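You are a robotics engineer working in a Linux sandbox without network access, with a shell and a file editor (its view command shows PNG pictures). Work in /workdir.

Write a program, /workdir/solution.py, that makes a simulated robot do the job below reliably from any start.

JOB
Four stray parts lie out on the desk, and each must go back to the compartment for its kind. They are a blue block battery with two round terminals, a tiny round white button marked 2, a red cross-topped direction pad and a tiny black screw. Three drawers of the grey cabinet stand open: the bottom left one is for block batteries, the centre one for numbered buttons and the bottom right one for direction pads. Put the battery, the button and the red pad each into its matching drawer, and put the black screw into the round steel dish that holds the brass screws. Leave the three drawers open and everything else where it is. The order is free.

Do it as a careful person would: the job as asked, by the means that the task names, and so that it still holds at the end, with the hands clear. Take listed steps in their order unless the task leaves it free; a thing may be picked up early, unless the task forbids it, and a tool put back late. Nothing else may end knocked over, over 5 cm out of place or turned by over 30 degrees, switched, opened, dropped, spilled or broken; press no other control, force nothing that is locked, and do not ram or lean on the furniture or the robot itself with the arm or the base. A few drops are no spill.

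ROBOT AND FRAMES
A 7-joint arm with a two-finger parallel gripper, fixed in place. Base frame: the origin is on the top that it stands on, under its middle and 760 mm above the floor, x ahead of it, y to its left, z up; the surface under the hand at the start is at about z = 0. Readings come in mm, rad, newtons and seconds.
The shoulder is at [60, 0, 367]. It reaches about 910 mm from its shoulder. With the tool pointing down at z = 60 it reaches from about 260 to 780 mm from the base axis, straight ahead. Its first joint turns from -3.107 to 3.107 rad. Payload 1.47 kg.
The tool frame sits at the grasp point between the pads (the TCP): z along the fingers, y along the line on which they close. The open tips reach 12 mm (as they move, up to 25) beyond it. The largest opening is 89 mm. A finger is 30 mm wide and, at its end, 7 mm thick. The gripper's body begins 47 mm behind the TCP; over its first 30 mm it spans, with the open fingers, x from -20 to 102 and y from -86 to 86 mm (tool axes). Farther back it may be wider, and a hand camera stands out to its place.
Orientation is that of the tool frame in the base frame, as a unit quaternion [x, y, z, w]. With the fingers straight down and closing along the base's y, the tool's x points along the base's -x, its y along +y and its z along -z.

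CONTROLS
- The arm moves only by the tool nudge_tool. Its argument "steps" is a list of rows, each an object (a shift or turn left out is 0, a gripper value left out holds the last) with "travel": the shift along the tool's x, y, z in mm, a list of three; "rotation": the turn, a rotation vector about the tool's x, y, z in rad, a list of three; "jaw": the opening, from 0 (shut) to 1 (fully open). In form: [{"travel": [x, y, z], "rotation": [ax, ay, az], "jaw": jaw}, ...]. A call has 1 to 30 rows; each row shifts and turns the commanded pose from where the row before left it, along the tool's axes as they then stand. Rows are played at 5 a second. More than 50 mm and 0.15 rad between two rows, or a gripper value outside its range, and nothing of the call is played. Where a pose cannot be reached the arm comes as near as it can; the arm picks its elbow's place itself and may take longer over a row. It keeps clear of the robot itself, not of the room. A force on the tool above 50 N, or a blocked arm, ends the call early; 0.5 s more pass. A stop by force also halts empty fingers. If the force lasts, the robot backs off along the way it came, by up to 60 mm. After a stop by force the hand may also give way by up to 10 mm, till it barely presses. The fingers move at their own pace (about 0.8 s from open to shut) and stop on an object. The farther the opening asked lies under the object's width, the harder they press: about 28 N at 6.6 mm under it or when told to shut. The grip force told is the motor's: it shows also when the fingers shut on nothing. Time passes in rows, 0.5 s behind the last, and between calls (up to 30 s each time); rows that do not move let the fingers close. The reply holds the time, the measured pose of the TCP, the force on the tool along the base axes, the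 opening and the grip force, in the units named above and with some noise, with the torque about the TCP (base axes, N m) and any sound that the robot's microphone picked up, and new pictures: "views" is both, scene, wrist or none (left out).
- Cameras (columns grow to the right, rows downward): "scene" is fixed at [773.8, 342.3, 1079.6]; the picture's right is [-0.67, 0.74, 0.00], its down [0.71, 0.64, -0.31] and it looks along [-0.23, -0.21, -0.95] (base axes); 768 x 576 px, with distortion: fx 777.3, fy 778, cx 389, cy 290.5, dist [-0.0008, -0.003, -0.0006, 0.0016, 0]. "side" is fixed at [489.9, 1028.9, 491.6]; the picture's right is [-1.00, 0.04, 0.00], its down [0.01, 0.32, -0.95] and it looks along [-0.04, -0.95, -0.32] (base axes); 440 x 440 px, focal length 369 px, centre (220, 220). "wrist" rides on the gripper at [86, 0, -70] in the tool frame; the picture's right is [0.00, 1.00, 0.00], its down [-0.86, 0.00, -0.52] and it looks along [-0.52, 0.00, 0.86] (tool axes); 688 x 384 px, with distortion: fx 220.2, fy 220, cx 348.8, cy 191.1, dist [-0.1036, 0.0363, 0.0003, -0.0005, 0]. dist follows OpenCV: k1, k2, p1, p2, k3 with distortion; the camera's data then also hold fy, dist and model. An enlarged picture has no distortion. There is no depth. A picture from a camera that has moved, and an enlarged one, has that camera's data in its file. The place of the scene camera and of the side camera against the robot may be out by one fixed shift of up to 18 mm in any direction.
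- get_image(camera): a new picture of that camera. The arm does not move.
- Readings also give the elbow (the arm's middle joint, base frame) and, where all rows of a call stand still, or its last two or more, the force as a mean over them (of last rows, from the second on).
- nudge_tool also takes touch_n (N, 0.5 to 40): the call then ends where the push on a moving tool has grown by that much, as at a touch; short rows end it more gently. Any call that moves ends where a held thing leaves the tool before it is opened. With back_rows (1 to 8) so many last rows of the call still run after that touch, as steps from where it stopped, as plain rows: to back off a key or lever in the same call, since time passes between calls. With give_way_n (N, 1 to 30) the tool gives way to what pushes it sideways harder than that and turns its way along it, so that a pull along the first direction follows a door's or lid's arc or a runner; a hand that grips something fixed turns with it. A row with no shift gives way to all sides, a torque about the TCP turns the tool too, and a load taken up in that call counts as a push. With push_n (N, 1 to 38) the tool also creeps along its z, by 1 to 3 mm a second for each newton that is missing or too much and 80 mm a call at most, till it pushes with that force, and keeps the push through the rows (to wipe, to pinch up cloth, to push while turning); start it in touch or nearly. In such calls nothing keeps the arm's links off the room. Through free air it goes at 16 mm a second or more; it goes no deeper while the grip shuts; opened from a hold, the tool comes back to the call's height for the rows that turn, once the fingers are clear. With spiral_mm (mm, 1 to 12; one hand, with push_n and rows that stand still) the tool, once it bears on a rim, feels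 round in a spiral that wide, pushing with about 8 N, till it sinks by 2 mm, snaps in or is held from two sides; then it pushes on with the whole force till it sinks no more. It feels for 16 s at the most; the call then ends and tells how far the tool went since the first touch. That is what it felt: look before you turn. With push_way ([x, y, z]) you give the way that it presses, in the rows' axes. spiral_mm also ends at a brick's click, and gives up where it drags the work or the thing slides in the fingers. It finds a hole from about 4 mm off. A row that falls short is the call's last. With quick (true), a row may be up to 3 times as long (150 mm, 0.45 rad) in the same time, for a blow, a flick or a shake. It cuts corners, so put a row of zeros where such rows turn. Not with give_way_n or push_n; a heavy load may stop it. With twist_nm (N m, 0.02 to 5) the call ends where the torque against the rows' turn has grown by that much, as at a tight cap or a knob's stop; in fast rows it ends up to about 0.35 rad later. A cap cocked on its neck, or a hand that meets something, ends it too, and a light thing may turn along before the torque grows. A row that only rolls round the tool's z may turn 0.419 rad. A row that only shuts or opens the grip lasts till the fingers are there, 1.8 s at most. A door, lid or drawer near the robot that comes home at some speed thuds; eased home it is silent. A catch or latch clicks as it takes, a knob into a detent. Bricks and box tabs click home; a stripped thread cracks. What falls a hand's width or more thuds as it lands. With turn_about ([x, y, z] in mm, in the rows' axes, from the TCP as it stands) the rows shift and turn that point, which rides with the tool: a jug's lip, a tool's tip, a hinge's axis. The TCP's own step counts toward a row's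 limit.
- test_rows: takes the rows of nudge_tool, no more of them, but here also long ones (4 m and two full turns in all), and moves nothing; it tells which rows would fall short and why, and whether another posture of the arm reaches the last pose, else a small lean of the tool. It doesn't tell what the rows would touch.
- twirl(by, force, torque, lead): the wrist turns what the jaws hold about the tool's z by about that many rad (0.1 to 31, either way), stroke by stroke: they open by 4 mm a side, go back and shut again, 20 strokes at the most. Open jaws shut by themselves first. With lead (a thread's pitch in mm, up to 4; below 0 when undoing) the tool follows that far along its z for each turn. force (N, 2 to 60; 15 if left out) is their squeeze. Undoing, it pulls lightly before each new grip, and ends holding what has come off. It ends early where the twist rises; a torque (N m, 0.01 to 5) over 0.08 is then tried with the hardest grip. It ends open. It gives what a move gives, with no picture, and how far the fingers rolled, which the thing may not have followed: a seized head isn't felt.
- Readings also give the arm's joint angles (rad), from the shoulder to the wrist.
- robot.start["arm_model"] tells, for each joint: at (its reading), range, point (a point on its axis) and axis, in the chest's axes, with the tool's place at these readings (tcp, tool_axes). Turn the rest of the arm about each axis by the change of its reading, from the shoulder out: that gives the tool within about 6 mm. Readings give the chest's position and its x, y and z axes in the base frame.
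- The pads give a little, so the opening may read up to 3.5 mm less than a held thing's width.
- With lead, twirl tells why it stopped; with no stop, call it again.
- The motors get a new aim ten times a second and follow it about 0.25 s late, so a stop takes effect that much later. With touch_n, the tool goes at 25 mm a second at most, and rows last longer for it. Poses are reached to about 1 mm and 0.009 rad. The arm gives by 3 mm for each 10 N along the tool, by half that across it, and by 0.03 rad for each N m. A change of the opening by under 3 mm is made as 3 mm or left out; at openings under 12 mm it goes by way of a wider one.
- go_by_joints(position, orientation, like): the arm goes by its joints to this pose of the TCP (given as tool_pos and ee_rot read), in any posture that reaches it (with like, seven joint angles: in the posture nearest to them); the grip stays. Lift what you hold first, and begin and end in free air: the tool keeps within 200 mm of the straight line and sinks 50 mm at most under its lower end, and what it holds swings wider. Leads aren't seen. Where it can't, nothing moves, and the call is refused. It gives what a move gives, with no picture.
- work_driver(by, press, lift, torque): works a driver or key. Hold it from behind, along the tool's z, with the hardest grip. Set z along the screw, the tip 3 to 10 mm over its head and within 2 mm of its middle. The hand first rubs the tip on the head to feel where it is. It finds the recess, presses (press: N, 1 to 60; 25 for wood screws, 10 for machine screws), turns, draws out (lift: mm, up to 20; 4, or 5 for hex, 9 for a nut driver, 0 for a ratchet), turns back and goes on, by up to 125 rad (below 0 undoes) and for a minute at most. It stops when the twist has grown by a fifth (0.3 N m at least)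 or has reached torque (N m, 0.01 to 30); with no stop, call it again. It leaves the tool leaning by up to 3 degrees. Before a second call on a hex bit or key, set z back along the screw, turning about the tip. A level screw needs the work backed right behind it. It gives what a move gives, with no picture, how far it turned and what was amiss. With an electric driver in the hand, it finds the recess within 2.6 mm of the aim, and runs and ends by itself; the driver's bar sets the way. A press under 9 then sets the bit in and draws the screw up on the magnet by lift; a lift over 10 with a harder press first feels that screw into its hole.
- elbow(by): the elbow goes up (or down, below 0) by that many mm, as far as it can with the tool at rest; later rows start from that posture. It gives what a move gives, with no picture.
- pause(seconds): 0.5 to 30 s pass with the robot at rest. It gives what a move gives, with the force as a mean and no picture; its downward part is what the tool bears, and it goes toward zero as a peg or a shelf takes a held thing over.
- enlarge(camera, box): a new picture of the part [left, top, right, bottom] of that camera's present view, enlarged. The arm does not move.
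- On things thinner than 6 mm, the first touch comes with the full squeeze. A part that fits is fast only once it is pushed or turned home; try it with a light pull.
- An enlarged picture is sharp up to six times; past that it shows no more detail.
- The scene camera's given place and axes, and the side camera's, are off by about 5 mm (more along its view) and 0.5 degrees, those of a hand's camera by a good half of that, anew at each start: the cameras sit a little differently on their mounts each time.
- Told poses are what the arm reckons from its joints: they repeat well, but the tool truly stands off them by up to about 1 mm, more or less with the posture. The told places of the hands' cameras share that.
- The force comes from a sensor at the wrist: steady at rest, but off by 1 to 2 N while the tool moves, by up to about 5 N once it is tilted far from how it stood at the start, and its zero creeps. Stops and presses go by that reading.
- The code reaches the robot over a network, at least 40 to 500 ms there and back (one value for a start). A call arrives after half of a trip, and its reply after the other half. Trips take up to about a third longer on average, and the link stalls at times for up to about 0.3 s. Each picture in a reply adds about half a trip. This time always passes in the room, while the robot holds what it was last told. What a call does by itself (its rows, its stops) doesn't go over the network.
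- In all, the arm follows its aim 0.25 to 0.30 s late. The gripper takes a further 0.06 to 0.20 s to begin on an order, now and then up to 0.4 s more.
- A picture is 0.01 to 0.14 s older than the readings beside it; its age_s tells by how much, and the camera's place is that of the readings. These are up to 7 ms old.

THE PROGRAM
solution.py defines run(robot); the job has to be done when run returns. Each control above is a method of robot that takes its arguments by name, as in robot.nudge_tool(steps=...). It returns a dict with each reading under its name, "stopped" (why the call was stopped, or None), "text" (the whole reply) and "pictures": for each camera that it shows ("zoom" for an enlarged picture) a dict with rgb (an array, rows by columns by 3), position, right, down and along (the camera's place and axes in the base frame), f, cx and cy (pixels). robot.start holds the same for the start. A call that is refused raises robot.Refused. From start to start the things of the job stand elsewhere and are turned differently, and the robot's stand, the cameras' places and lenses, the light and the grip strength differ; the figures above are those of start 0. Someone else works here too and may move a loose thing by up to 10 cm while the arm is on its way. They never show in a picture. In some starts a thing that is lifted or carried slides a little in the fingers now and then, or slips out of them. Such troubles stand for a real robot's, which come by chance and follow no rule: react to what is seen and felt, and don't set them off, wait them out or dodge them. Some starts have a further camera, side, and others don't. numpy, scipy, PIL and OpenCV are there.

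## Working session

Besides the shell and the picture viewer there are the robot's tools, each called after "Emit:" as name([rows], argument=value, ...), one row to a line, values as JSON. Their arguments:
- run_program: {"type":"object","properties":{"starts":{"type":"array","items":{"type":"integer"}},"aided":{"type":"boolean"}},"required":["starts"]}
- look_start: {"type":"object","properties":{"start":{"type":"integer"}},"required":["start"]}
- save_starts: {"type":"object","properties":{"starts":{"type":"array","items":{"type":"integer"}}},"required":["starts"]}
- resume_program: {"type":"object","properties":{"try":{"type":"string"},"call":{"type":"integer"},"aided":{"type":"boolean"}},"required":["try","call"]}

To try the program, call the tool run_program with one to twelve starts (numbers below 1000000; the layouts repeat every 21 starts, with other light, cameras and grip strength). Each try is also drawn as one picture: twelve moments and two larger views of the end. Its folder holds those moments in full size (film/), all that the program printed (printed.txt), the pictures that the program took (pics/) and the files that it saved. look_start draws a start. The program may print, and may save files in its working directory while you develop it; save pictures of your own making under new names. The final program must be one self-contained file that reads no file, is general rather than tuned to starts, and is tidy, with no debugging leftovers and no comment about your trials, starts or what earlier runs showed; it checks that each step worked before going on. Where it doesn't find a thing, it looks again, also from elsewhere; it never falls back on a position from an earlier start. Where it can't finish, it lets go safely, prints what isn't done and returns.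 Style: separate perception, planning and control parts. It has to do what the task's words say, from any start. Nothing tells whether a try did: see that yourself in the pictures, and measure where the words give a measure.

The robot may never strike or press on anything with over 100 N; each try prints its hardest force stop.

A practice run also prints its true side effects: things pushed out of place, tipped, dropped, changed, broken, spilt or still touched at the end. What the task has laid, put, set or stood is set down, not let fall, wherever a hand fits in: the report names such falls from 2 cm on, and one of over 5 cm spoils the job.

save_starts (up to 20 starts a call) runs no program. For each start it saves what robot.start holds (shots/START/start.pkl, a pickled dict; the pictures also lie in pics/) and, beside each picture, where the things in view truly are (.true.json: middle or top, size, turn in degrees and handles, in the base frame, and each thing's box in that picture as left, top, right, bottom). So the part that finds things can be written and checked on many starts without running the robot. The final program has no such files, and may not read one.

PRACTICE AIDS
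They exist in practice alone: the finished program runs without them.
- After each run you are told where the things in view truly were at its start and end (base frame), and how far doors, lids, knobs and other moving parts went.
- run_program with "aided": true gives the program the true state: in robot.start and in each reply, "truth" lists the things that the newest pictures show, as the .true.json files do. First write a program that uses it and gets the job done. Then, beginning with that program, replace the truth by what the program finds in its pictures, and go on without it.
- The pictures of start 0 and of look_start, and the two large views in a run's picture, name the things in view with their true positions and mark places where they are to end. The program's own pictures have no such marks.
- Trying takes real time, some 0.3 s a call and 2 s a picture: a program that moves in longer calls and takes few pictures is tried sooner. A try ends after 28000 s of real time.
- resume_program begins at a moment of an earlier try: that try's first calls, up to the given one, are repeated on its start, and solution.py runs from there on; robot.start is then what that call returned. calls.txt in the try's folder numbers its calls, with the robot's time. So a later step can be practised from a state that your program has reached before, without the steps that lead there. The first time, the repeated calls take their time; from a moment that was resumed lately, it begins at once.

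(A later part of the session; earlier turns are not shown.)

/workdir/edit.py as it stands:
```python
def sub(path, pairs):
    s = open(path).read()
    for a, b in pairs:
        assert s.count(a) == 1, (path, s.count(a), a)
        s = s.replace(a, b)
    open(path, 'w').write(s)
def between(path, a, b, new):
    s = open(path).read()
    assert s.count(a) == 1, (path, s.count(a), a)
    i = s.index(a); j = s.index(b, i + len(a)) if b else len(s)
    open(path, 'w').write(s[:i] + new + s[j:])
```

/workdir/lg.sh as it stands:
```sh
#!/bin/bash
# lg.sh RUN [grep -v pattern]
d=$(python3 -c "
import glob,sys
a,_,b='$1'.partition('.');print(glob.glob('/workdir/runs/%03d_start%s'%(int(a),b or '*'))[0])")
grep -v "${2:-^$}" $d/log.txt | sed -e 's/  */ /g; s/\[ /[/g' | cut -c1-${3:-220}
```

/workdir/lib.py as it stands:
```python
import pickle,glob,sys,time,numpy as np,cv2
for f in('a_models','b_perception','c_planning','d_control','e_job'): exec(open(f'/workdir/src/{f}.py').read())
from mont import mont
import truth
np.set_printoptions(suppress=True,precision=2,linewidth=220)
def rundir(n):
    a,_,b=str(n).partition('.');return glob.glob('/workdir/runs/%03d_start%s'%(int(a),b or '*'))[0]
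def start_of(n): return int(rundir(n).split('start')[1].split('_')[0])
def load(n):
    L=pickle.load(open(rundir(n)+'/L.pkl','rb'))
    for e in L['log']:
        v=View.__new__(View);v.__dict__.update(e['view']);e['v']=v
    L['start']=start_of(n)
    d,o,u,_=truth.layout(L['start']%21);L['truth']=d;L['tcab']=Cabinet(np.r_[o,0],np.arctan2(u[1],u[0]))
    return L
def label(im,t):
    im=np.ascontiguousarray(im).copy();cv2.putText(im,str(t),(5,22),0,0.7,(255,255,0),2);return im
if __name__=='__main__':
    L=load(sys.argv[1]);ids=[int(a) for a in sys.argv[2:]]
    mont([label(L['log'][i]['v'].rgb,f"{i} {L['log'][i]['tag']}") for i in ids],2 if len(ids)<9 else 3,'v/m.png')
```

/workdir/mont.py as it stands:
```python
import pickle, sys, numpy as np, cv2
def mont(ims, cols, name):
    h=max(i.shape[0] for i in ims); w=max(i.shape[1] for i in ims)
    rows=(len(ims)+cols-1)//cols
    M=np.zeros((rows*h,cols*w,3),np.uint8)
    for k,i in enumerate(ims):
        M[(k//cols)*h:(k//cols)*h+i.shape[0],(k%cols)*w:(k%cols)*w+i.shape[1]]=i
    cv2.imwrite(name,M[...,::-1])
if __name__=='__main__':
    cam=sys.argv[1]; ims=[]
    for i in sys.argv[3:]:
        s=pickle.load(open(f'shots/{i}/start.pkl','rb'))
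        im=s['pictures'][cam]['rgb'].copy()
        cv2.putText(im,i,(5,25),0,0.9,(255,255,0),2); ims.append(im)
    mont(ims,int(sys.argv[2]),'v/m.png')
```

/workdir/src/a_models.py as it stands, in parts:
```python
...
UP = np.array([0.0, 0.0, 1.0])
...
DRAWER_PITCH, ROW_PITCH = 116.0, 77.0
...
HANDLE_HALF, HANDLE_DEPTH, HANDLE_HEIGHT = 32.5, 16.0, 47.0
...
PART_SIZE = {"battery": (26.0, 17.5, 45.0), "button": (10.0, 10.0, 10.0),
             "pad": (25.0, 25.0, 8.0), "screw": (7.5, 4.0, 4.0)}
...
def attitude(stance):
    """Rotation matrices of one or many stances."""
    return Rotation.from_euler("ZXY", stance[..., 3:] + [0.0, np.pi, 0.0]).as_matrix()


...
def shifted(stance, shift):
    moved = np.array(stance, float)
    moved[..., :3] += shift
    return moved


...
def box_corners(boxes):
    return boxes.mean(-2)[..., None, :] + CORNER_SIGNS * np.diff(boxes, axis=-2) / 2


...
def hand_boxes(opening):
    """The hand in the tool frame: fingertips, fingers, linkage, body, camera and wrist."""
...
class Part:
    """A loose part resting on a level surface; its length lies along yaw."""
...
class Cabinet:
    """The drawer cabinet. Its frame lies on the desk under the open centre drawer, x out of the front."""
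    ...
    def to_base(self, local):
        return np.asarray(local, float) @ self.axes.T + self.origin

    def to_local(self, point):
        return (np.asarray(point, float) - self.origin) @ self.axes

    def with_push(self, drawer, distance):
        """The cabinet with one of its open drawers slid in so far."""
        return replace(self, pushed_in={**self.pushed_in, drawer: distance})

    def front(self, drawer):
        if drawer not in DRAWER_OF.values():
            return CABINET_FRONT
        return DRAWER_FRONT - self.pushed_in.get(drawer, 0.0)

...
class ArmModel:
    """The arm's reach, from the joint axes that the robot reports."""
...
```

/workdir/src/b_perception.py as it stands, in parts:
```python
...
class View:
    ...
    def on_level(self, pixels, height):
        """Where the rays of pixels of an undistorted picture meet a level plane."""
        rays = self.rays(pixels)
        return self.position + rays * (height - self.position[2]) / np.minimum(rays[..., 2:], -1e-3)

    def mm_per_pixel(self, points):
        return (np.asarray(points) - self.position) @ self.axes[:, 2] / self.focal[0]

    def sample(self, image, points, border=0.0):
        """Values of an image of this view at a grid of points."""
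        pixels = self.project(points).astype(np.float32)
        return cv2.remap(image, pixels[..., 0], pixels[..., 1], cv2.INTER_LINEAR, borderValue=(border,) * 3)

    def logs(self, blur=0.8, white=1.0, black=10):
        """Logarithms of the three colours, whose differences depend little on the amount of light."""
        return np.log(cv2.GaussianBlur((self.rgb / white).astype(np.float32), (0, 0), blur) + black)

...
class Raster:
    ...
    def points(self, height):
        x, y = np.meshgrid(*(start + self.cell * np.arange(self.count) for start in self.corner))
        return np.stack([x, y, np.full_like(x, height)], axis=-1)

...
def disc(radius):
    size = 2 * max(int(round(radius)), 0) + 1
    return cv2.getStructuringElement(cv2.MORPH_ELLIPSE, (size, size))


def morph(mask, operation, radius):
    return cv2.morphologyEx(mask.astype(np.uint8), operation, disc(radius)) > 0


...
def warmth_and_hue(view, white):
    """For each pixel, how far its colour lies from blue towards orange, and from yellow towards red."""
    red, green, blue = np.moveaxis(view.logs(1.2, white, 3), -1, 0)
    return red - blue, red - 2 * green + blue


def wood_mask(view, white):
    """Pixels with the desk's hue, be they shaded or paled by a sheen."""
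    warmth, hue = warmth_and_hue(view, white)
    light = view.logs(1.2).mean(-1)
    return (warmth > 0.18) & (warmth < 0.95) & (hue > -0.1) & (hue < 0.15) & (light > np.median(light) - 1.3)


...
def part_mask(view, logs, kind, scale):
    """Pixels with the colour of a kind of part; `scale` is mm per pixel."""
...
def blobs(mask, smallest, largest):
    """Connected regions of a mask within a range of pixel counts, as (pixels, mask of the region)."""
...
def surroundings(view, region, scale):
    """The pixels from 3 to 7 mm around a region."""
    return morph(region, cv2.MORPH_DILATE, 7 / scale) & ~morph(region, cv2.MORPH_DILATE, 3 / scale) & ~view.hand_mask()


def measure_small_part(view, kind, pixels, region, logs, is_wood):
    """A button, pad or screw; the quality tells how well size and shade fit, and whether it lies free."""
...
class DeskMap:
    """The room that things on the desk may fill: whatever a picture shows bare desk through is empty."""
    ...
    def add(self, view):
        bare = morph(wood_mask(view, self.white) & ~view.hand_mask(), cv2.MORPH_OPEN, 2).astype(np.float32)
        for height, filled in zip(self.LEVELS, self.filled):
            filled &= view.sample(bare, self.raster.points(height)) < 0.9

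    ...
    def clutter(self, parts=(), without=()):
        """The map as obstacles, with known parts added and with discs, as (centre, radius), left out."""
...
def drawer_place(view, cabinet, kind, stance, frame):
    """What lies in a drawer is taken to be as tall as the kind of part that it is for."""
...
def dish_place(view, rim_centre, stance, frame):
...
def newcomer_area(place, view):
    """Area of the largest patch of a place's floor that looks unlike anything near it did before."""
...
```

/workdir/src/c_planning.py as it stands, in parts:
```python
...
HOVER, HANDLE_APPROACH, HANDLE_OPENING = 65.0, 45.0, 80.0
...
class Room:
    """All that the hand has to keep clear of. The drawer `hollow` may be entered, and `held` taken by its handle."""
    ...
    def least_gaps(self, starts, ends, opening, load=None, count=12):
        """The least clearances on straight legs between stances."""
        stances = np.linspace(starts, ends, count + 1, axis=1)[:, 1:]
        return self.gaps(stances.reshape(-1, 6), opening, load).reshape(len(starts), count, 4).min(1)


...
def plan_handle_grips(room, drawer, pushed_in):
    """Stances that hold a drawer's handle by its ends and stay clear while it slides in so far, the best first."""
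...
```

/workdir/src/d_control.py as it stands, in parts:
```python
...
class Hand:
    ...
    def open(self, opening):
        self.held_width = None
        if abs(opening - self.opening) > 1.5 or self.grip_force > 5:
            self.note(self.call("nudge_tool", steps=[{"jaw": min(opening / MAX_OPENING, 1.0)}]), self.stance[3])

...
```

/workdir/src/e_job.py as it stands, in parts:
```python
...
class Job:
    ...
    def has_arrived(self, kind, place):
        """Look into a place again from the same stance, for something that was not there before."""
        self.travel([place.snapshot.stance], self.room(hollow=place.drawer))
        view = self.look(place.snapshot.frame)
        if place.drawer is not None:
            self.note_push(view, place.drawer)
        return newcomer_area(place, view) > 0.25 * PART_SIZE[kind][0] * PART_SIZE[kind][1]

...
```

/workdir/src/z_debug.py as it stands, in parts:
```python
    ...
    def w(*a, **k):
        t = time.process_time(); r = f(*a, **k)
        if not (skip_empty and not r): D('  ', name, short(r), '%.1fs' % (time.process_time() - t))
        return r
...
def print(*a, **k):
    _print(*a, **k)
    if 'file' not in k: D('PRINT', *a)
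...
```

```bash
cd /workdir && ./lg.sh 20.21 | sed -n '/look_into/,/battery: put away/p' | cut -c1-300 | head -60; python3 lib.py 20.16 27 28 29 30 && cp v/m.png v/m1.png
```

```text
LOOK 12 look_into f 381 eye [33. -118. 281.] [375. -2. 12.]
 measure_push -3.00 0.1s
 fit_cabinet [Cab([781.5 116.5] 135.15), 0.85] 0.3s
 #39 nudge 15 [393.9 16.4 142.3] w 88.9 F [0.1 -0.3 -0.1] q [0.5 0.6 0.3 1.8 -0.2 0.7 0.6] 
LOOK 13 inspect f 488 eye [349. -57. 215.] [375. -0. 2.]
 find_parts [Part(battery [568.1 399.3] yaw 10 h 45 q 1.00)] 0.2s
 #42 nudge 15 [341.6 221.8 389. ] w 88.9 F [0.1 -0.2 -0.1] q [0.3 -0.3 0.2 2.2 0.1 1.3 0.2] 
 #43 go_by 0 [342.1 221.7 389.6] w 88.9 F [0.1 -0.4 -0.3] q [0.7 -0.3 -0.1 2.2 -0. 1.3 0. ] 
 straighten None 0.8s
 #45 nudge 16 [342.3 221.8 389.7] w 88.9 F [0.2 -0.6 -0.3] q [0.8 -0.3 -0.2 2.2 -0.1 1.3 -1.1] 
 #46 nudge 13 [342.5 221.8 390.1] w 88.9 F [0.2 -0.4 -0.2] q [1. -0.5 -0.8 2.5 0.6 1.1 -1.8] 
 plan_transfer [Rel(b11 o0 w 26 gtilt 55 gcost 13 at [58. -103. 61.] [-180. 3. 57.] drop 41 h 26 sink 16 cost 45), Route([[342, 222, 390], [300, -14, 98]]), Route([[344, -45, 61], [344, -45, 93], [231, -73, 119], [118, -
 #48 nudge 1 [342.4 221.6 390.1] w 42.0 F [0.3 -0.1 -0.5] q [1. -0.5 -0.8 2.5 0.6 1.1 -1.8] 
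 #49 nudge 17 [299.9 -14.3 97.9] w 42.0 F [0. -0.2 -0.2] q [0.8 1. -0.7 1.6 1.7 1.4 -2.4] 
LOOK 14 look_again f 703 eye [296. -14. 211.] [100. 0. 55.]
 find_parts [Part(battery [567.1 396.5] yaw 11 h 45 q 1.00)] 0.2s
 look_again Part(battery [567.1 396.5] yaw 11 h 45 q 1.00) 0.3s
 #51 nudge 10 4.0 [339.2 -40.4 65.3] w 42.0 F [-0.1 -0.1 -0.3] q [0.9 1.1 -0.7 1.6 1.8 1.4 -2.4] 
 #52 nudge 7 2.5 [342.6 -44.5 60.3] w 42.0 F [0.4 -0.3 -0.8] q [0.9 1.1 -0.6 1.5 1.8 1.4 -2.4] 
 #53 nudge 1 [342.2 -43.6 61.2] w 26.2 F [0.5 0.4 1.2] q [0.9 1.1 -0.6 1.6 1.8 1.4 -2.4] 
 #54 nudge 5 [342.6 -43.5 92.3] w 26.2 F [0.3 0.1 -0.7] q [0.9 1.1 -0.7 1.6 1.8 1.4 -2.4] 
 #55 nudge 25 [285.9 -57.8 106.2] w 26.2 F [0. -0.4 -0.8] q [1.2 1. -0.9 1.6 1.6 0.9 -1.5] 
 #56 nudge 25 [235.4 -69.5 117.8] w 0.0 F [0. -0.2 0.1] q [1. 1.3 -1.1 1.1 1.1 1.2 -0.5] stopped in row 20: the held thing left the tool; the commanded pose is now the measured on 
PRINT battery: the part slipped out of the fingers
 #57 nudge 1 [235.4 -69.4 117.7] w 88.5 F [0. 0. -0.1] q [1. 1.3 -1.1 1.1 1.1 1.2 -0.5] 
 #59 nudge 18 [343. 220.9 390.1] w 88.5 F [0.3 -0.3 -0.1] q [1.1 -0.4 -0.5 2.2 -0.2 1.3 0.2] 
 #60 go_by 0 [342.5 221.5 389.6] w 88.5 F [0.1 -0.6 -0.1] q [0.7 -0.3 -0.1 2.2 -0. 1.3 0. ] 
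 straighten None 0.8s
 #62 nudge 19 [69.6 -54.5 193.7] w 88.5 F [0.2 -0.6 0.2] q [0.4 1. -0.2 1. 0.1 1. -0. ] 
LOOK 15 has_arrived f 383 eye [33. -119. 279.] [15. -2. 11.]
 measure_push -2.00 0.1s
 newcomer_area 352.12 0.1s
PRINT battery: put away
LOOK 16 look_into f 369 eye [30. 1. 335.] [12. 0. 11.]
 measure_push -3.00 0.1s
 fit_cabinet [Cab([781.4 116.7] 135.11), 0.84] 0.4s
 #68 nudge 15 [301.3 283.5 124.7] w 88.5 F [0. -0.2 0.2] q [0.6 0. -0.2 2.7 0. 0.4 0.2] 
LOOK 17 inspect f 655 eye [252. 210. 194.] [12. -0. 0.]
 find_parts [Part(button [451. 146.2] yaw 111 h 10 q 1.00)] 0.0s
 plan_transfer [Rel(b19 o0 w 10 gtilt 0 gcost 0 at [49. 5. 106.] [-0. 1. 0.] drop 12 h 12 sink 3 cost 9), Route([[301, 283, 125], [255, 212, 104], [255, 212, 92]]), Route([[255, 212, 27], [255, 212, 59], [226, 149, 59], 
 #71 nudge 1 [301. 283.3 124.7] w 25.9 F [0.2 -0.1 0.2] q [0.6 0. -0.2 2.7 0. 0.4 0.2] 
 #72 nudge 6 [255.2 212.3 104. ] w 25.9 F [0.3 -0.2 -0.1] q [0.5 0.3 -0.1 2.4 0.1 0.4 -0.1] 
 #73 nudge 3 [255.2 212.4 92.9] w 25.9 F [0.2 0.1 -0.2] q [0.5 0.3 -0.1 2.4 0.1 0.4 -0.1] 
LOOK 18 look_again f 1085 eye [217. 132. 162.] [21. -0. 0.]
 find_parts [Part(button [449.8 145. ] yaw 125 h 10 q 1.00)] 0.0s
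 look_again Part(button [449.8 145. ] yaw 125 h 10 q 1.00) 0.1s
 #75 nudge 10 4.0 [255.9 213.7 34.5] w 25.9 F [0.1 -0.4 -0.3] q [0.5 0.5 -0.1 2.4 0.2 0.2 -0.2] 
 #76 nudge 8 2.5 [255. 213.3 27.2] w 25.9 F [0.5 -0.3 -0.3] q [0.5 0.5 -0.1 2.4 0.2 0.2 -0.2] 
 #77 nudge 1 [255. 213.2 27.3] w 9.4 F [0.7 -0.3 -0.2] q [0.5 0.5 -0.1 2.4 0.2 0.2 -0.2] 
 #78 nudge 5 [254.9 212.9 60.2] w 9.4 F [0.3 -0.1 -0.3] q [0.5 0.4 -0.1 2.4 0.2 0.3 -0.1] 
 #79 nudge 7 [225.8 149.4 58.4] w 9.4 F [0.6 -0.7 -0.8] q [0.5 0.6 -0.1 2.2 0.2 0.4 -0.1] 
 #80 nudge 22 [161.7 76.3 133.8] w 9.4 F [0.1 -0.1 -0.7] q [0.2 0.6 0.1 1.8 -0.1 0.8 -1. ] 
 #81 nudge 22 [98.6 3.3 208.2] w 9.4 F [0.2 -0.3 -0.4] q [0.1 0.9 0.3 1.1 -0.2 1.2 -2. ] 
 #82 nudge 9 3.5 [49. 3.3 208.5] w 9.4 F [0.2 0. -0.3] q [0.1 1. 0.2 0.8 -0.2 1.3 -2.1] 
 #83 nudge 14 3.5 [49. 4.8 128.9] w 9.4 F [0.4 -0.2 -0.2] q [0.1 1.1 0.2 0.9 -0.2 1.2 -2. ] 
 #84 nudge 4 2.5 [49. 5.2 125.6] w 9.4 F [0.5 0.1 -0.3] q [0.1 1.1 0.2 0.9 -0.2 1.2 -2.1] 
 #85 nudge 1 [49. 5.2 125.5] w 16.4 F [0.5 0.1 -0.4] q [0.1 1.1 0.2 0.9 -0.2 1.2 -2.1] 
 #86 nudge 3 [49.8 4.8 127.5] w 16.4 F [0.2 -0.1 -0.7] q [0.1 1.1 0.2 0.9 -0.2 1.1 -2. ] 
 #87 nudge 8 [48.4 2.6 208.7] w 16.4 F [0.2 -0.4 -0.4] q [0.1 1. 0.2 0.8 -0.2 1.3 -2.1] 
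 #88 nudge 6 [98.5 3.7 209. ] w 16.4 F [1.1 -0.1 0.4] q [0.1 0.9 0.3 1.1 -0.2 1.2 -2. ] 
```

View /workdir/v/m1.png

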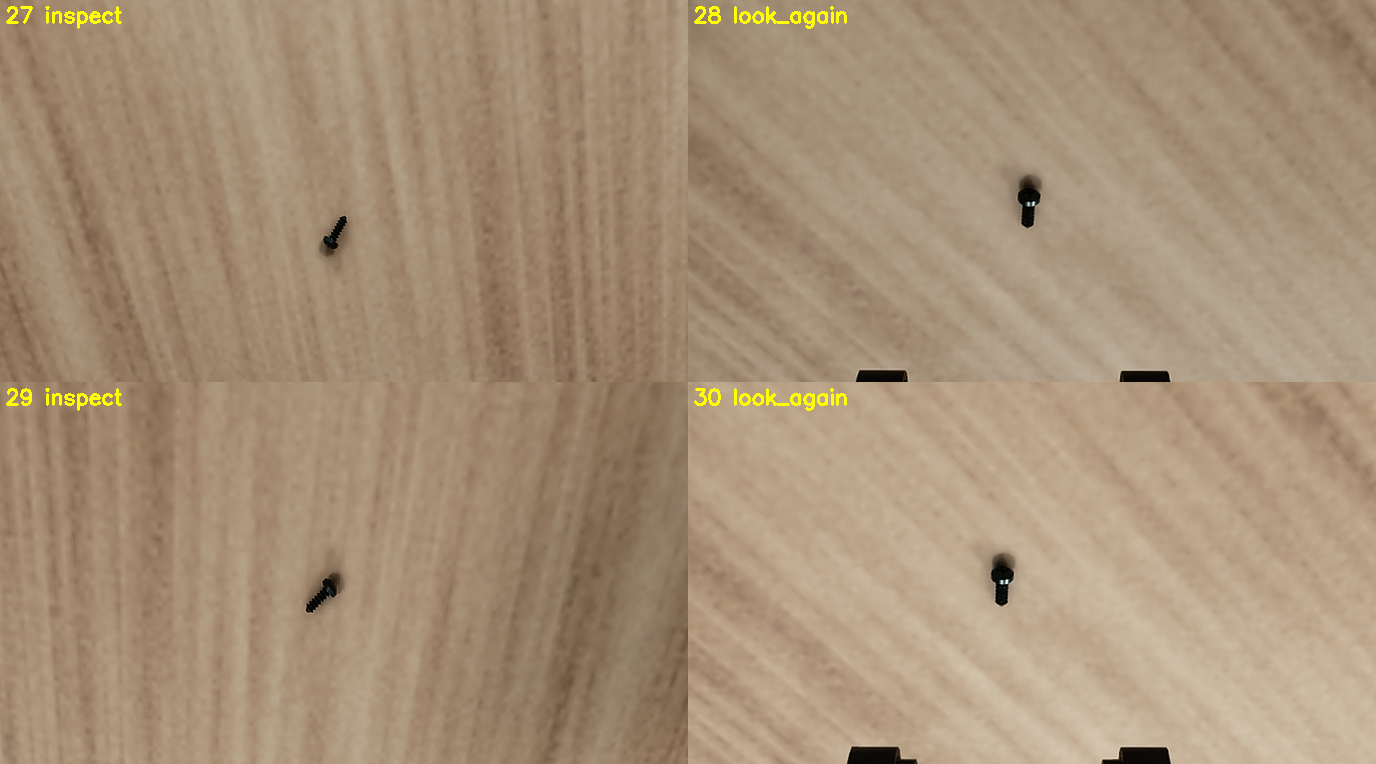

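```bash
cd /workdir && python3 lib.py 20.21 12 15; ./lg.sh 20.21 '^    #' | sed -n '/closed to/,/pad: put/p' | cut -c1-150; ./lg.sh 20.18 '^    #' | sed -n '/LOOK 12 /,/battery: put/p' | cut -c1-130 | grep -v "fit_cab\|straighten" | head -70
```

```text
PRINT pad: the fingers closed to 0.0 mm instead of 25 mm
 straighten None 0.8s
LOOK 23 look_into f 392 eye [30. 117. 263.] [26. -1. 10.]
 measure_push -3.00 0.1s
 fit_cabinet [Cab([781.3 116.7] 135.08), 0.83] 0.3s
LOOK 24 inspect f 524 eye [117. 149. 192.] [29. -0. 1.]
LOOK 25 inspect f 238 eye [117. 149. 192.] [29. -0. 1.]
LOOK 26 look_over f 352 eye [146. 176. 334.] [28. 5. 26.]
 find_parts [Part(pad [588.3 173.6] yaw 73 h 8 q 1.00)] 0.0s
 find_parts [Part(screw [461.4 -18.5] yaw 180 h 4 q 1.00), Part(screw [619.6 65.6] yaw 53 h 4 q 0.27)] 0.2s
LOOK 27 inspect f 517 eye [177. 93. 193.] [28. -0. 2.]
 find_parts [Part(pad [588.6 172.7] yaw 108 h 8 q 1.00)] 0.0s
 plan_transfer [Rel(b19 o0 w 25 gtilt 0 gcost 0 at [9. 116. 36.] [37. 7. -15.] drop 20 h 14 sink 5 cost 14), Route([[204, 175, 121], [176, 96, 103], [
LOOK 28 look_again f 783 eye [134. 18. 160.] [18. 0. 0.]
 find_parts [Part(pad [588.4 172.5] yaw 108 h 8 q 1.00)] 0.0s
 look_again Part(pad [588.4 172.5] yaw 108 h 8 q 1.00) 0.1s
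LOOK 29 has_arrived f 394 eye [30. 117. 263.] [26. -0. 10.]
 measure_push -2.00 0.1s
 newcomer_area 1378.12 0.0s
PRINT pad: put away
LOOK 12 inspect f 842 eye [237. 20. 156.] [126. -4. -8.]
 find_parts [Part(battery [694.1 17.2] yaw 127 h 45 q 0.79)] 0.3s
 plan_transfer None 1.3s
LOOK 13 look_into f 368 eye [32. 1. 342.] [10. -0. 12.]
 measure_push 106.00 0.1s
LOOK 14 inspect f 548 eye [14. 31. 227.] [-8. -1. 17.]
 find_parts [Part(battery [691.4 16.1] yaw 108 h 45 q 1.00)] 0.2s
 plan_transfer None 1.2s
LOOK 15 look_beside f 936 eye [232. 38. 214.] [61. 1. -0.]
LOOK 16 look_into f 362 eye [30. -0. 343.] [11. 0. 12.]
 measure_push -1.00 0.1s
PRINT battery: no clear way leads to a drawer's handle
LOOK 17 look_into f 389 eye [30. -117. 280.] [8. -0. 10.]
 measure_push -1.00 0.1s
LOOK 18 inspect f 669 eye [230. 15. 150.] [80. -2. -18.]
 find_parts [Part(battery [693.4 19. ] yaw 126 h 45 q 0.84)] 0.3s
 plan_transfer None 1.1s
PRINT battery: it cannot be carried straight from where it lies
LOOK 19 inspect f 634 eye [230. 17. 151.] [80. -1. -18.]
 find_parts [Part(battery [693.3 18.5] yaw 126 h 45 q 0.82)] 0.3s
 plan_transfer None 1.2s
LOOK 20 look_into f 368 eye [32. -1. 341.] [10. -0. 11.]
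 measure_push 108.00 0.1s
LOOK 21 inspect f 577 eye [14. 29. 226.] [-7. -1. 19.]
 find_parts [Part(battery [691.3 16.2] yaw 107 h 45 q 1.00)] 0.2s
 plan_transfer None 1.1s
LOOK 22 look_beside f 485 eye [231. 40. 219.] [8. -6. -1.]
LOOK 23 look_into f 367 eye [32. 1. 341.] [10. 0. 12.]
 measure_push 1.00 0.1s
PRINT battery: no clear way leads to a drawer's handle
LOOK 24 look_into f 388 eye [31. -118. 280.] [8. 0. 9.]
 measure_push -1.00 0.1s
LOOK 25 inspect f 666 eye [231. 16. 150.] [79. -2. -18.]
 find_parts [Part(battery [693.5 19.2] yaw 126 h 45 q 0.83)] 0.3s
 plan_transfer None 1.1s
PRINT battery: it cannot be carried straight from where it lies
LOOK 26 inspect f 649 eye [234. 17. 150.] [82. -0. -19.]
 find_parts [Part(battery [693. 19.4] yaw 125 h 45 q 0.85)] 0.3s
 plan_transfer None 1.1s
LOOK 27 look_into f 360 eye [24. 2. 338.] [-99. 0. 10.]
 measure_push 109.00 0.1s
LOOK 28 inspect f 575 eye [14. 29. 226.] [-83. -2. 21.]
 find_parts [Part(battery [690.4 15.3] yaw 108 h 45 q 1.00)] 0.2s
 plan_transfer None 1.0s
LOOK 29 look_beside f 482 eye [236. 40. 216.] [9. -7. -1.]
LOOK 30 look_into f 389 eye [34. 115. 266.] [22. 0. 10.]
 measure_push 109.00 0.1s
LOOK 31 inspect f 461 eye [7. 38. 224.] [-46. 0. 24.]
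 find_parts [Part(battery [690.7 15.7] yaw 106 h 45 q 1.00)] 0.1s
 plan_transfer [Rel(b19 o0 w 28 gtilt -20 gcost 19 at [210. 0. 23.] [-91. -0. -20.] drop 9 h 0 sink 3 cost 19), Route([[57, 38, 12
LOOK 32 look_again f 571 eye [125. 40. 154.] [136. 0. -20.]
 find_parts [Part(battery [689.3 16.5] yaw 110 h 45 q 1.00)] 0.2s
 look_again Part(battery [689.3 16.5] yaw 110 h 45 q 1.00) 0.3s
LOOK 33 look_beside f 875 eye [225. 44. 206.] [38. -0. -7.]
LOOK 34 look_into f 381 eye [27. 112. 267.] [21. 1. 10.]
 measure_push -2.00 0.1s
LOOK 35 look_into f 358 eye [31. 2. 340.] [-101. 0. 12.]
 measure_push 0.00 0.1s
LOOK 36 look_into f 386 eye [31. -114. 269.] [-59. 1. 12.]
 measure_push 0.00 0.1s
LOOK 37 inspect f 463 eye [206. 2. 217.] [-63. -0. 3.]
 find_parts [Part(battery [568.3 191.6] yaw 44 h 45 q 1.00)] 0.2s
 plan_transfer [Rel(b19 o0 w 18 gtilt -20 gcost 2 at [-9. -130. 35.] [11. 1. -23.] drop 14 h 0 sink 4 cost 4), Route([[286, -21, 1
LOOK 38 look_again f 570 eye [206. -132. 154.] [44. 0. -20.]
 find_parts [Part(battery [568.2 193.3] yaw 46 h 45 q 0.94)] 0.2s
 look_again Part(battery [568.2 193.3] yaw 46 h 45 q 0.94) 0.3s
LOOK 39 has_arrived f 385 eye [32. -114. 269.] [-59. 1. 12.]
 measure_push 0.00 0.1s
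 newcomer_area 2973.38 0.0s
PRINT battery: put away
```

View /workdir/v/m.png

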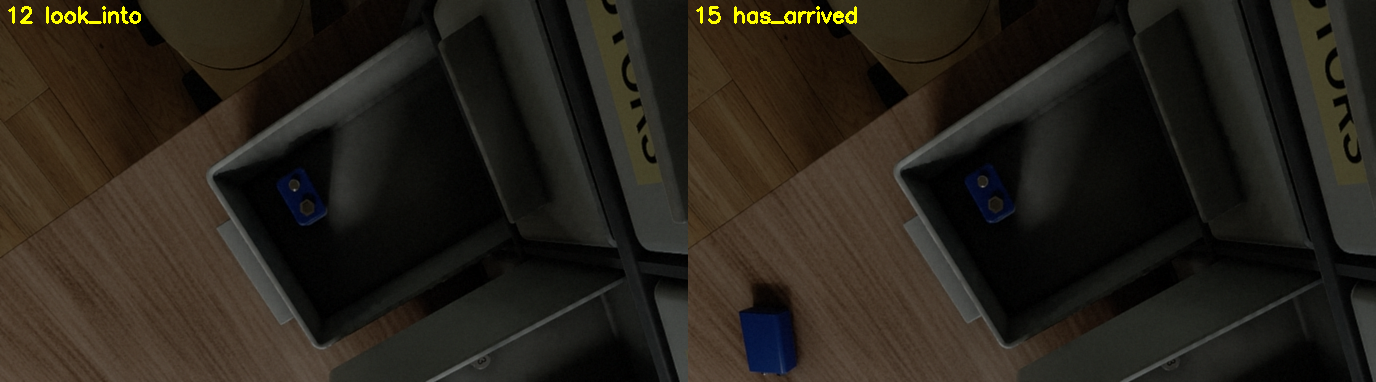

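```bash
cd /workdir && cat > t36.py <<'E'
from lib import *
import re
def pairs():
    for d in sorted(glob.glob('runs/01[3-9]_*')+glob.glob('runs/0[2-9]*')):
        run='%d.%s'%(int(d[5:8]),d.split('start')[1])
        try: L=load(run)
        except Exception as e: continue
        lines=open(d+'/log.txt').read().splitlines();last={};dish=None
        for j,l in enumerate(lines):
            m=re.match(r'\s+measure_dish \[[\d.]+, \[([^\]]*)\]',l)
            if m and cur=='inspect_dish': dish=np.array(m[1].split(),float)
            if not l.startswith('LOOK'): continue
            i=int(l.split()[1]);e=L['log'][i];cur=e['tag']
            if cur not in('look_into','examine_drawer','has_arrived','inspect_dish'): continue
            cab=Cabinet(*e['cab']) if isinstance(e['cab'][2],dict) else Cabinet(*e['cab'][:2]);p=cab.to_local(e['v'].position)
            kind='screw' if p[0]>150 else 'battery' if p[1]<-55 else 'pad' if p[1]>55 else 'button'
            if any(v>15 for v in cab.pushed_in.values()): continue
            if kind in last and (cur=='has_arrived' or np.linalg.norm(last[kind]['v'].position-e['v'].position)<4):
                yield run,i,kind,cur,cab,dish,last[kind],e,L['white']
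            if cur!='has_arrived': last[kind]=e
if __name__=='__main__':
  for run,i,kind,cur,cab,dish,a,b,white in pairs():
    place=dish_place(a['v'],dish,a['stance'],None) if kind=='screw' else drawer_place(a['v'],cab,kind,a['stance'],None)
    print(run,i,kind,cur[:4],'%.0f'%newcomer_area(place,b['v'],kind),end=' | ')
E
cat > e3.py <<'E'
from edit import *
between('src/b_perception.py','def newcomer_area(place, view):',None,'''def newcomer_area(place, view, kind):
    """Area of the largest patch of a place's floor that has come to look like a kind of part; shadows do not."""
    raster, floor = place.contents.raster, place.snapshot.floor

    def resemblance(logs):
        red, green, blue = np.moveaxis(logs, -1, 0)
        if kind in ("battery", "pad"):
            tint = blue - red if kind == "battery" else red - green
            return tint - np.median(tint[floor])
        operation = cv2.MORPH_TOPHAT if kind == "button" else cv2.MORPH_BLACKHAT
        return cv2.morphologyEx(green, operation, disc(0.9 * PART_SIZE[kind][1] / raster.cell))

    before = cv2.dilate(resemblance(place.snapshot.picture), disc(1.0 / raster.cell))
    now = resemblance(view.sample(view.logs(1.0), raster.points(place.centre[2])))
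    changed = morph((now - before > 0.2) & floor, cv2.MORPH_CLOSE, 1.5 / raster.cell)
    return max((len(pixels) for pixels, _ in blobs(changed, 1, np.inf)), default=0) * raster.cell ** 2
''')
E
python3 e3.py; python3 t36.py
```

```text
18.0 20 battery has_ 0 | 18.0 25 battery has_ 972 | 18.0 29 button has_ 133 | 18.0 33 pad has_ 565 | 18.0 37 screw has_ 0 | 18.0 43 screw has_ 13 | 18.11 13 battery has_ 1012 | 18.11 17 button has_ 199 | 18.11 21 pad has_ 536 | 18.11 26 screw has_ 20 | 18.13 21 battery has_ 699 | 18.13 25 button has_ 141 | 18.13 29 pad has_ 0 | 18.13 30 pad look 0 | 18.13 34 pad has_ 670 | 18.13 39 screw has_ 20 | 18.18 15 button look 128 | 18.18 19 button look 500 | 18.18 21 button look 87 | 18.18 22 battery look 0 | 18.18 27 button look 89 | 18.18 31 button look 681 | 18.18 34 battery look 0 | 18.18 39 button look 181 | 18.18 40 battery look 0 | 18.18 43 button look 728 | 18.18 45 button look 128 | 18.18 49 button has_ 217 | 18.18 53 pad has_ 562 | 18.18 57 screw has_ 1 | 18.18 65 screw insp 2 | 18.18 74 screw has_ 15 | 19.14 13 battery has_ 858 | 19.14 17 button has_ 116 | 19.14 21 pad has_ 542 | 19.14 26 screw has_ 20 | 19.18 16 button look 94 | 19.18 20 button look 1051 | 19.18 23 button look 131 | 19.18 24 battery look 0 | 19.18 27 button look 842 | 19.18 30 button look 167 | 19.18 34 button look 986 | 19.18 37 button look 162 | 19.18 38 battery look 0 | 19.18 41 button look 726 | 19.18 44 button look 199 | 19.18 45 battery look 1 | 19.18 55 button has_ 132 | 19.18 59 pad has_ 0 | 19.18 60 pad look 0 | 19.18 64 pad has_ 546 | 19.18 71 screw has_ 18 | 19.4 13 battery has_ 641 | 19.4 17 button has_ 267 | 19.4 21 pad has_ 537 | 19.4 26 screw has_ 20 | 20.16 17 battery has_ 655 | 20.16 21 button has_ 166 | 20.16 25 pad has_ 572 | 20.18 16 button look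 84 | 20.18 20 button look 722 | 20.18 23 button look 195 | 20.18 24 battery look 0 | 20.18 39 battery has_ 734 | 20.18 40 button look 15 | 20.18 43 button has_ 0 | 20.18 48 button has_ 224 | 20.18 52 pad has_ 560 | 20.18 57 screw has_ 18 | 20.21 15 battery has_ 1 | 20.21 19 button has_ 70 | 20.21 29 pad has_ 525 | 20.21 34 screw has_ 17 | 
```

```bash
cd /workdir && sed -i 's/return newcomer_area(place, view) > 0.25 \*/return newcomer_area(place, view, kind) > 0.3 */' src/e_job.py && cat > t37.py <<'E'
from lib import *
L=load('20.16');cab=Cabinet(*L['cab']);ims=[]
for i in (27,28,30):
    v=L['log'][i]['v'];near=np.array([342.,-37,2]);scale=float(v.mm_per_pixel(near));logs=v.logs(max(0.6,0.25/scale),L['white'])
    m=part_mask(v,logs,'screw',scale);w=wood_mask(v,L['white'])
    for px,reg in blobs(m,4/scale**2,70/scale**2):
        spots=v.on_level(px,2);print(i,scale,len(px)*scale**2,np.sqrt(16*np.linalg.eigvalsh(np.cov(spots[:,:2].T))),w[surroundings(v,reg,scale)].mean(),measure_small_part(v,'screw',px,reg,logs,w))
E
python3 t37.py
```

```text
27 0.23049073647562965 20.71913204442048 [3.01 9.21] 0.998468606431853 Part(kind='screw', centre=array([341.08, -35.88,   2.  ]), yaw=np.float64(0.8516405747448219), size=(7.5, 4.0, 4.0), quality=1.0)
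28 0.16645725318840948 19.894356305823724 [3.24 9.65] 0.0757265656979124 Part(kind='screw', centre=array([342.62, -39.8 ,   2.  ]), yaw=np.float64(0.8393953047830465), size=(7.5, 4.0, 4.0), quality=0.0)
30 0.16560743137032952 20.130552852607547 [3.27 9.66] 0.03879134340547162 Part(kind='screw', centre=array([342.65, -39.63,   2.  ]), yaw=np.float64(0.8391068250978407), size=(7.5, 4.0, 4.0), quality=0.0)
```

```bash
cd /workdir && cat > t38.py <<'E'
from lib import *
for d in sorted(glob.glob('runs/01[89]_*')+glob.glob('runs/0[2-9]*')):
    run='%d.%s'%(int(d[5:8]),d.split('start')[1])
    try: L=load(run)
    except Exception: continue
    out=[]
    for i,e in enumerate(L['log']):
        if e['tag'] in('look_again',):
            w,h=warmth_and_hue(e['v'],L['white']);out.append((np.median(w[:250]),np.median(h[:250]),wood_mask(e['v'],L['white'])[:250].mean()))
    if out: print(run,L['white'],np.array(out)[:7].round(2).tolist())
E
python3 t38.py
```

```text
18.0 [1.02 1.   0.93] [[0.32, 0.05, 0.91], [0.29, 0.05, 0.86], [0.32, 0.05, 0.9], [0.3, 0.05, 0.88], [0.41, 0.02, 0.84], [0.48, 0.01, 0.82], [0.28, 0.05, 0.98]]
18.11 [0.98 1.   0.95] [[0.37, 0.03, 0.89], [0.28, 0.06, 0.98], [0.35, 0.03, 0.92], [0.27, 0.04, 1.0]]
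18.13 [1.07 1.   0.92] [[0.19, 0.01, 0.36], [0.48, 0.03, 0.94], [0.33, 0.05, 0.95], [0.45, 0.02, 0.98], [0.46, 0.02, 0.86], [0.49, 0.02, 0.94], [0.21, 0.06, 0.83]]
18.18 [1.24 1.   0.8 ] [[0.36, 0.02, 0.98], [0.41, 0.0, 0.95], [0.19, 0.05, 0.68], [0.29, 0.06, 0.99], [0.3, 0.06, 1.0], [0.29, 0.06, 1.0], [0.29, 0.06, 1.0]]
19.14 [1.03 1.   0.94] [[0.29, 0.02, 0.48], [0.28, 0.05, 0.97], [0.33, 0.04, 0.96], [0.23, 0.03, 0.91]]
19.18 [1.24 1.   0.8 ] [[0.36, 0.02, 0.98], [0.47, -0.01, 0.87], [0.41, 0.01, 0.95], [0.19, 0.05, 0.66], [0.2, 0.05, 0.7]]
19.4 [0.99 1.   0.95] [[0.42, 0.03, 0.85], [0.3, 0.06, 0.98], [0.34, 0.02, 0.59], [0.35, 0.02, 0.99]]
20.16 [1.01 1.   0.89] [[0.57, -0.03, 0.87], [0.26, 0.06, 0.9], [0.33, 0.06, 0.92], [0.19, 0.05, 0.58], [0.18, 0.05, 0.52], [0.18, 0.05, 0.56], [0.18, 0.05, 0.54]]
20.18 [1.24 1.   0.81] [[0.5, -0.01, 0.9], [0.33, 0.03, 0.95], [0.36, 0.02, 0.98], [0.35, 0.02, 0.97], [0.48, -0.01, 0.87], [0.2, 0.05, 0.74]]
20.21 [1.   1.   0.93] [[0.34, 0.06, 0.75], [0.31, 0.06, 0.98], [0.29, 0.02, 0.48], [0.37, 0.05, 0.95], [0.24, 0.06, 0.99]]
```

```bash
cd /workdir && cat >> lib.py <<'E'
def desk_until(L,i):
    cab=Cabinet(*L['log'][i]['cab']);desk=DeskMap(Cabinet(*L['log'][2]['cab']),L['white'])
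    for e in L['log'][:i+1]:
        if e['tag'] not in('find_cabinet','look_at_fingers'): desk.add(e['v'])
    return cab,desk
ARM=ArmModel(pickle.load(open('/workdir/shots/13/start.pkl','rb')))
E
cat > t31.py <<'E'
from lib import *
L=load('20.18')
for i in (15,22,29):
  cab,desk=desk_until(L,i)
  bat=Part('battery',np.array([691.3,16.2,22.5]),np.radians(107),PART_SIZE['battery'])
  for parts in ([],[bat]):
    room=Room(ARM,cab,(desk.clutter(parts),));drawer=(1,0);now=0;pushed_in=108
    sliding = replace(room, cabinet=cab.with_push(drawer, max(now, pushed_in) + 12), held=drawer)
    handle = np.array([cab.front(drawer) + 3, drawer[0] * DRAWER_PITCH, drawer[1] * ROW_PITCH + HANDLE_HEIGHT])
    tips = box_corners(hand_boxes(2 * HANDLE_HALF)[:2]).reshape(-1, 3);out=[]
    for tilt in np.radians([45,50,-25,-30,-35,-40,-45]):
        stance = np.array([0.0, 0.0, 0.0, cab.yaw + np.pi * (tilt > 0), 0.0, tilt])
        corners = tips @ attitude(stance).T @ cab.axes
        foremost = corners[corners[:, 0].argmin()] * [1, 0, 1]
        stance[:3] = cab.to_base(handle - foremost + 14.0 * (abs(tilt) / (np.pi / 2)) ** 3 * UP)
        ends = [shifted(stance, away * cab.outward) for away in (now - pushed_in, HANDLE_APPROACH)]
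        out.append((round(np.degrees(tilt)),sliding.least_gaps(np.array([stance, stance]), np.array(ends), HANDLE_OPENING, count=6).min(0).round().astype(int).tolist()))
    print(i,len(parts),out,len(plan_handle_grips(room,drawer,108)))
E
python3 t31.py; python3 lib.py 20.18 15 22 29 33
```

```text
15 0 [(45, [8, 30, -13, 10]), (50, [16, 28, -10, 7]), (-25, [16, 38, -7, 32]), (-30, [17, 36, -6, 31]), (-35, [17, 34, -8, 28]), (-40, [18, 32, -11, 24]), (-45, [18, 21, -13, 21])] 0
15 1 [(45, [8, 30, -13, 10]), (50, [16, 28, -10, 7]), (-25, [16, 38, -7, 32]), (-30, [17, 36, -6, 31]), (-35, [17, 34, -8, 28]), (-40, [18, 32, -11, 24]), (-45, [18, 21, -13, 21])] 0
22 0 [(45, [8, 30, -4, 10]), (50, [16, 28, -8, 7]), (-25, [17, 38, 1, 32]), (-30, [17, 36, -4, 31]), (-35, [17, 34, -8, 28]), (-40, [18, 32, -4, 24]), (-45, [18, 21, -4, 21])] 0
22 1 [(45, [8, 30, -4, 10]), (50, [16, 28, -8, 7]), (-25, [17, 38, 1, 32]), (-30, [17, 36, -4, 31]), (-35, [17, 34, -8, 28]), (-40, [18, 32, -4, 24]), (-45, [18, 21, -4, 21])] 0
29 0 [(45, [8, 30, 10, 10]), (50, [16, 28, 7, 7]), (-25, [17, 38, 15, 32]), (-30, [17, 36, 15, 31]), (-35, [17, 34, 15, 28]), (-40, [18, 32, 14, 24]), (-45, [18, 21, 10, 21])] 6
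29 1 [(45, [8, 30, 8, 10]), (50, [16, 28, 7, 7]), (-25, [17, 38, 10, 32]), (-30, [17, 36, 9, 31]), (-35, [17, 34, 9, 28]), (-40, [18, 32, 9, 24]), (-45, [18, 21, 8, 21])] 6
```

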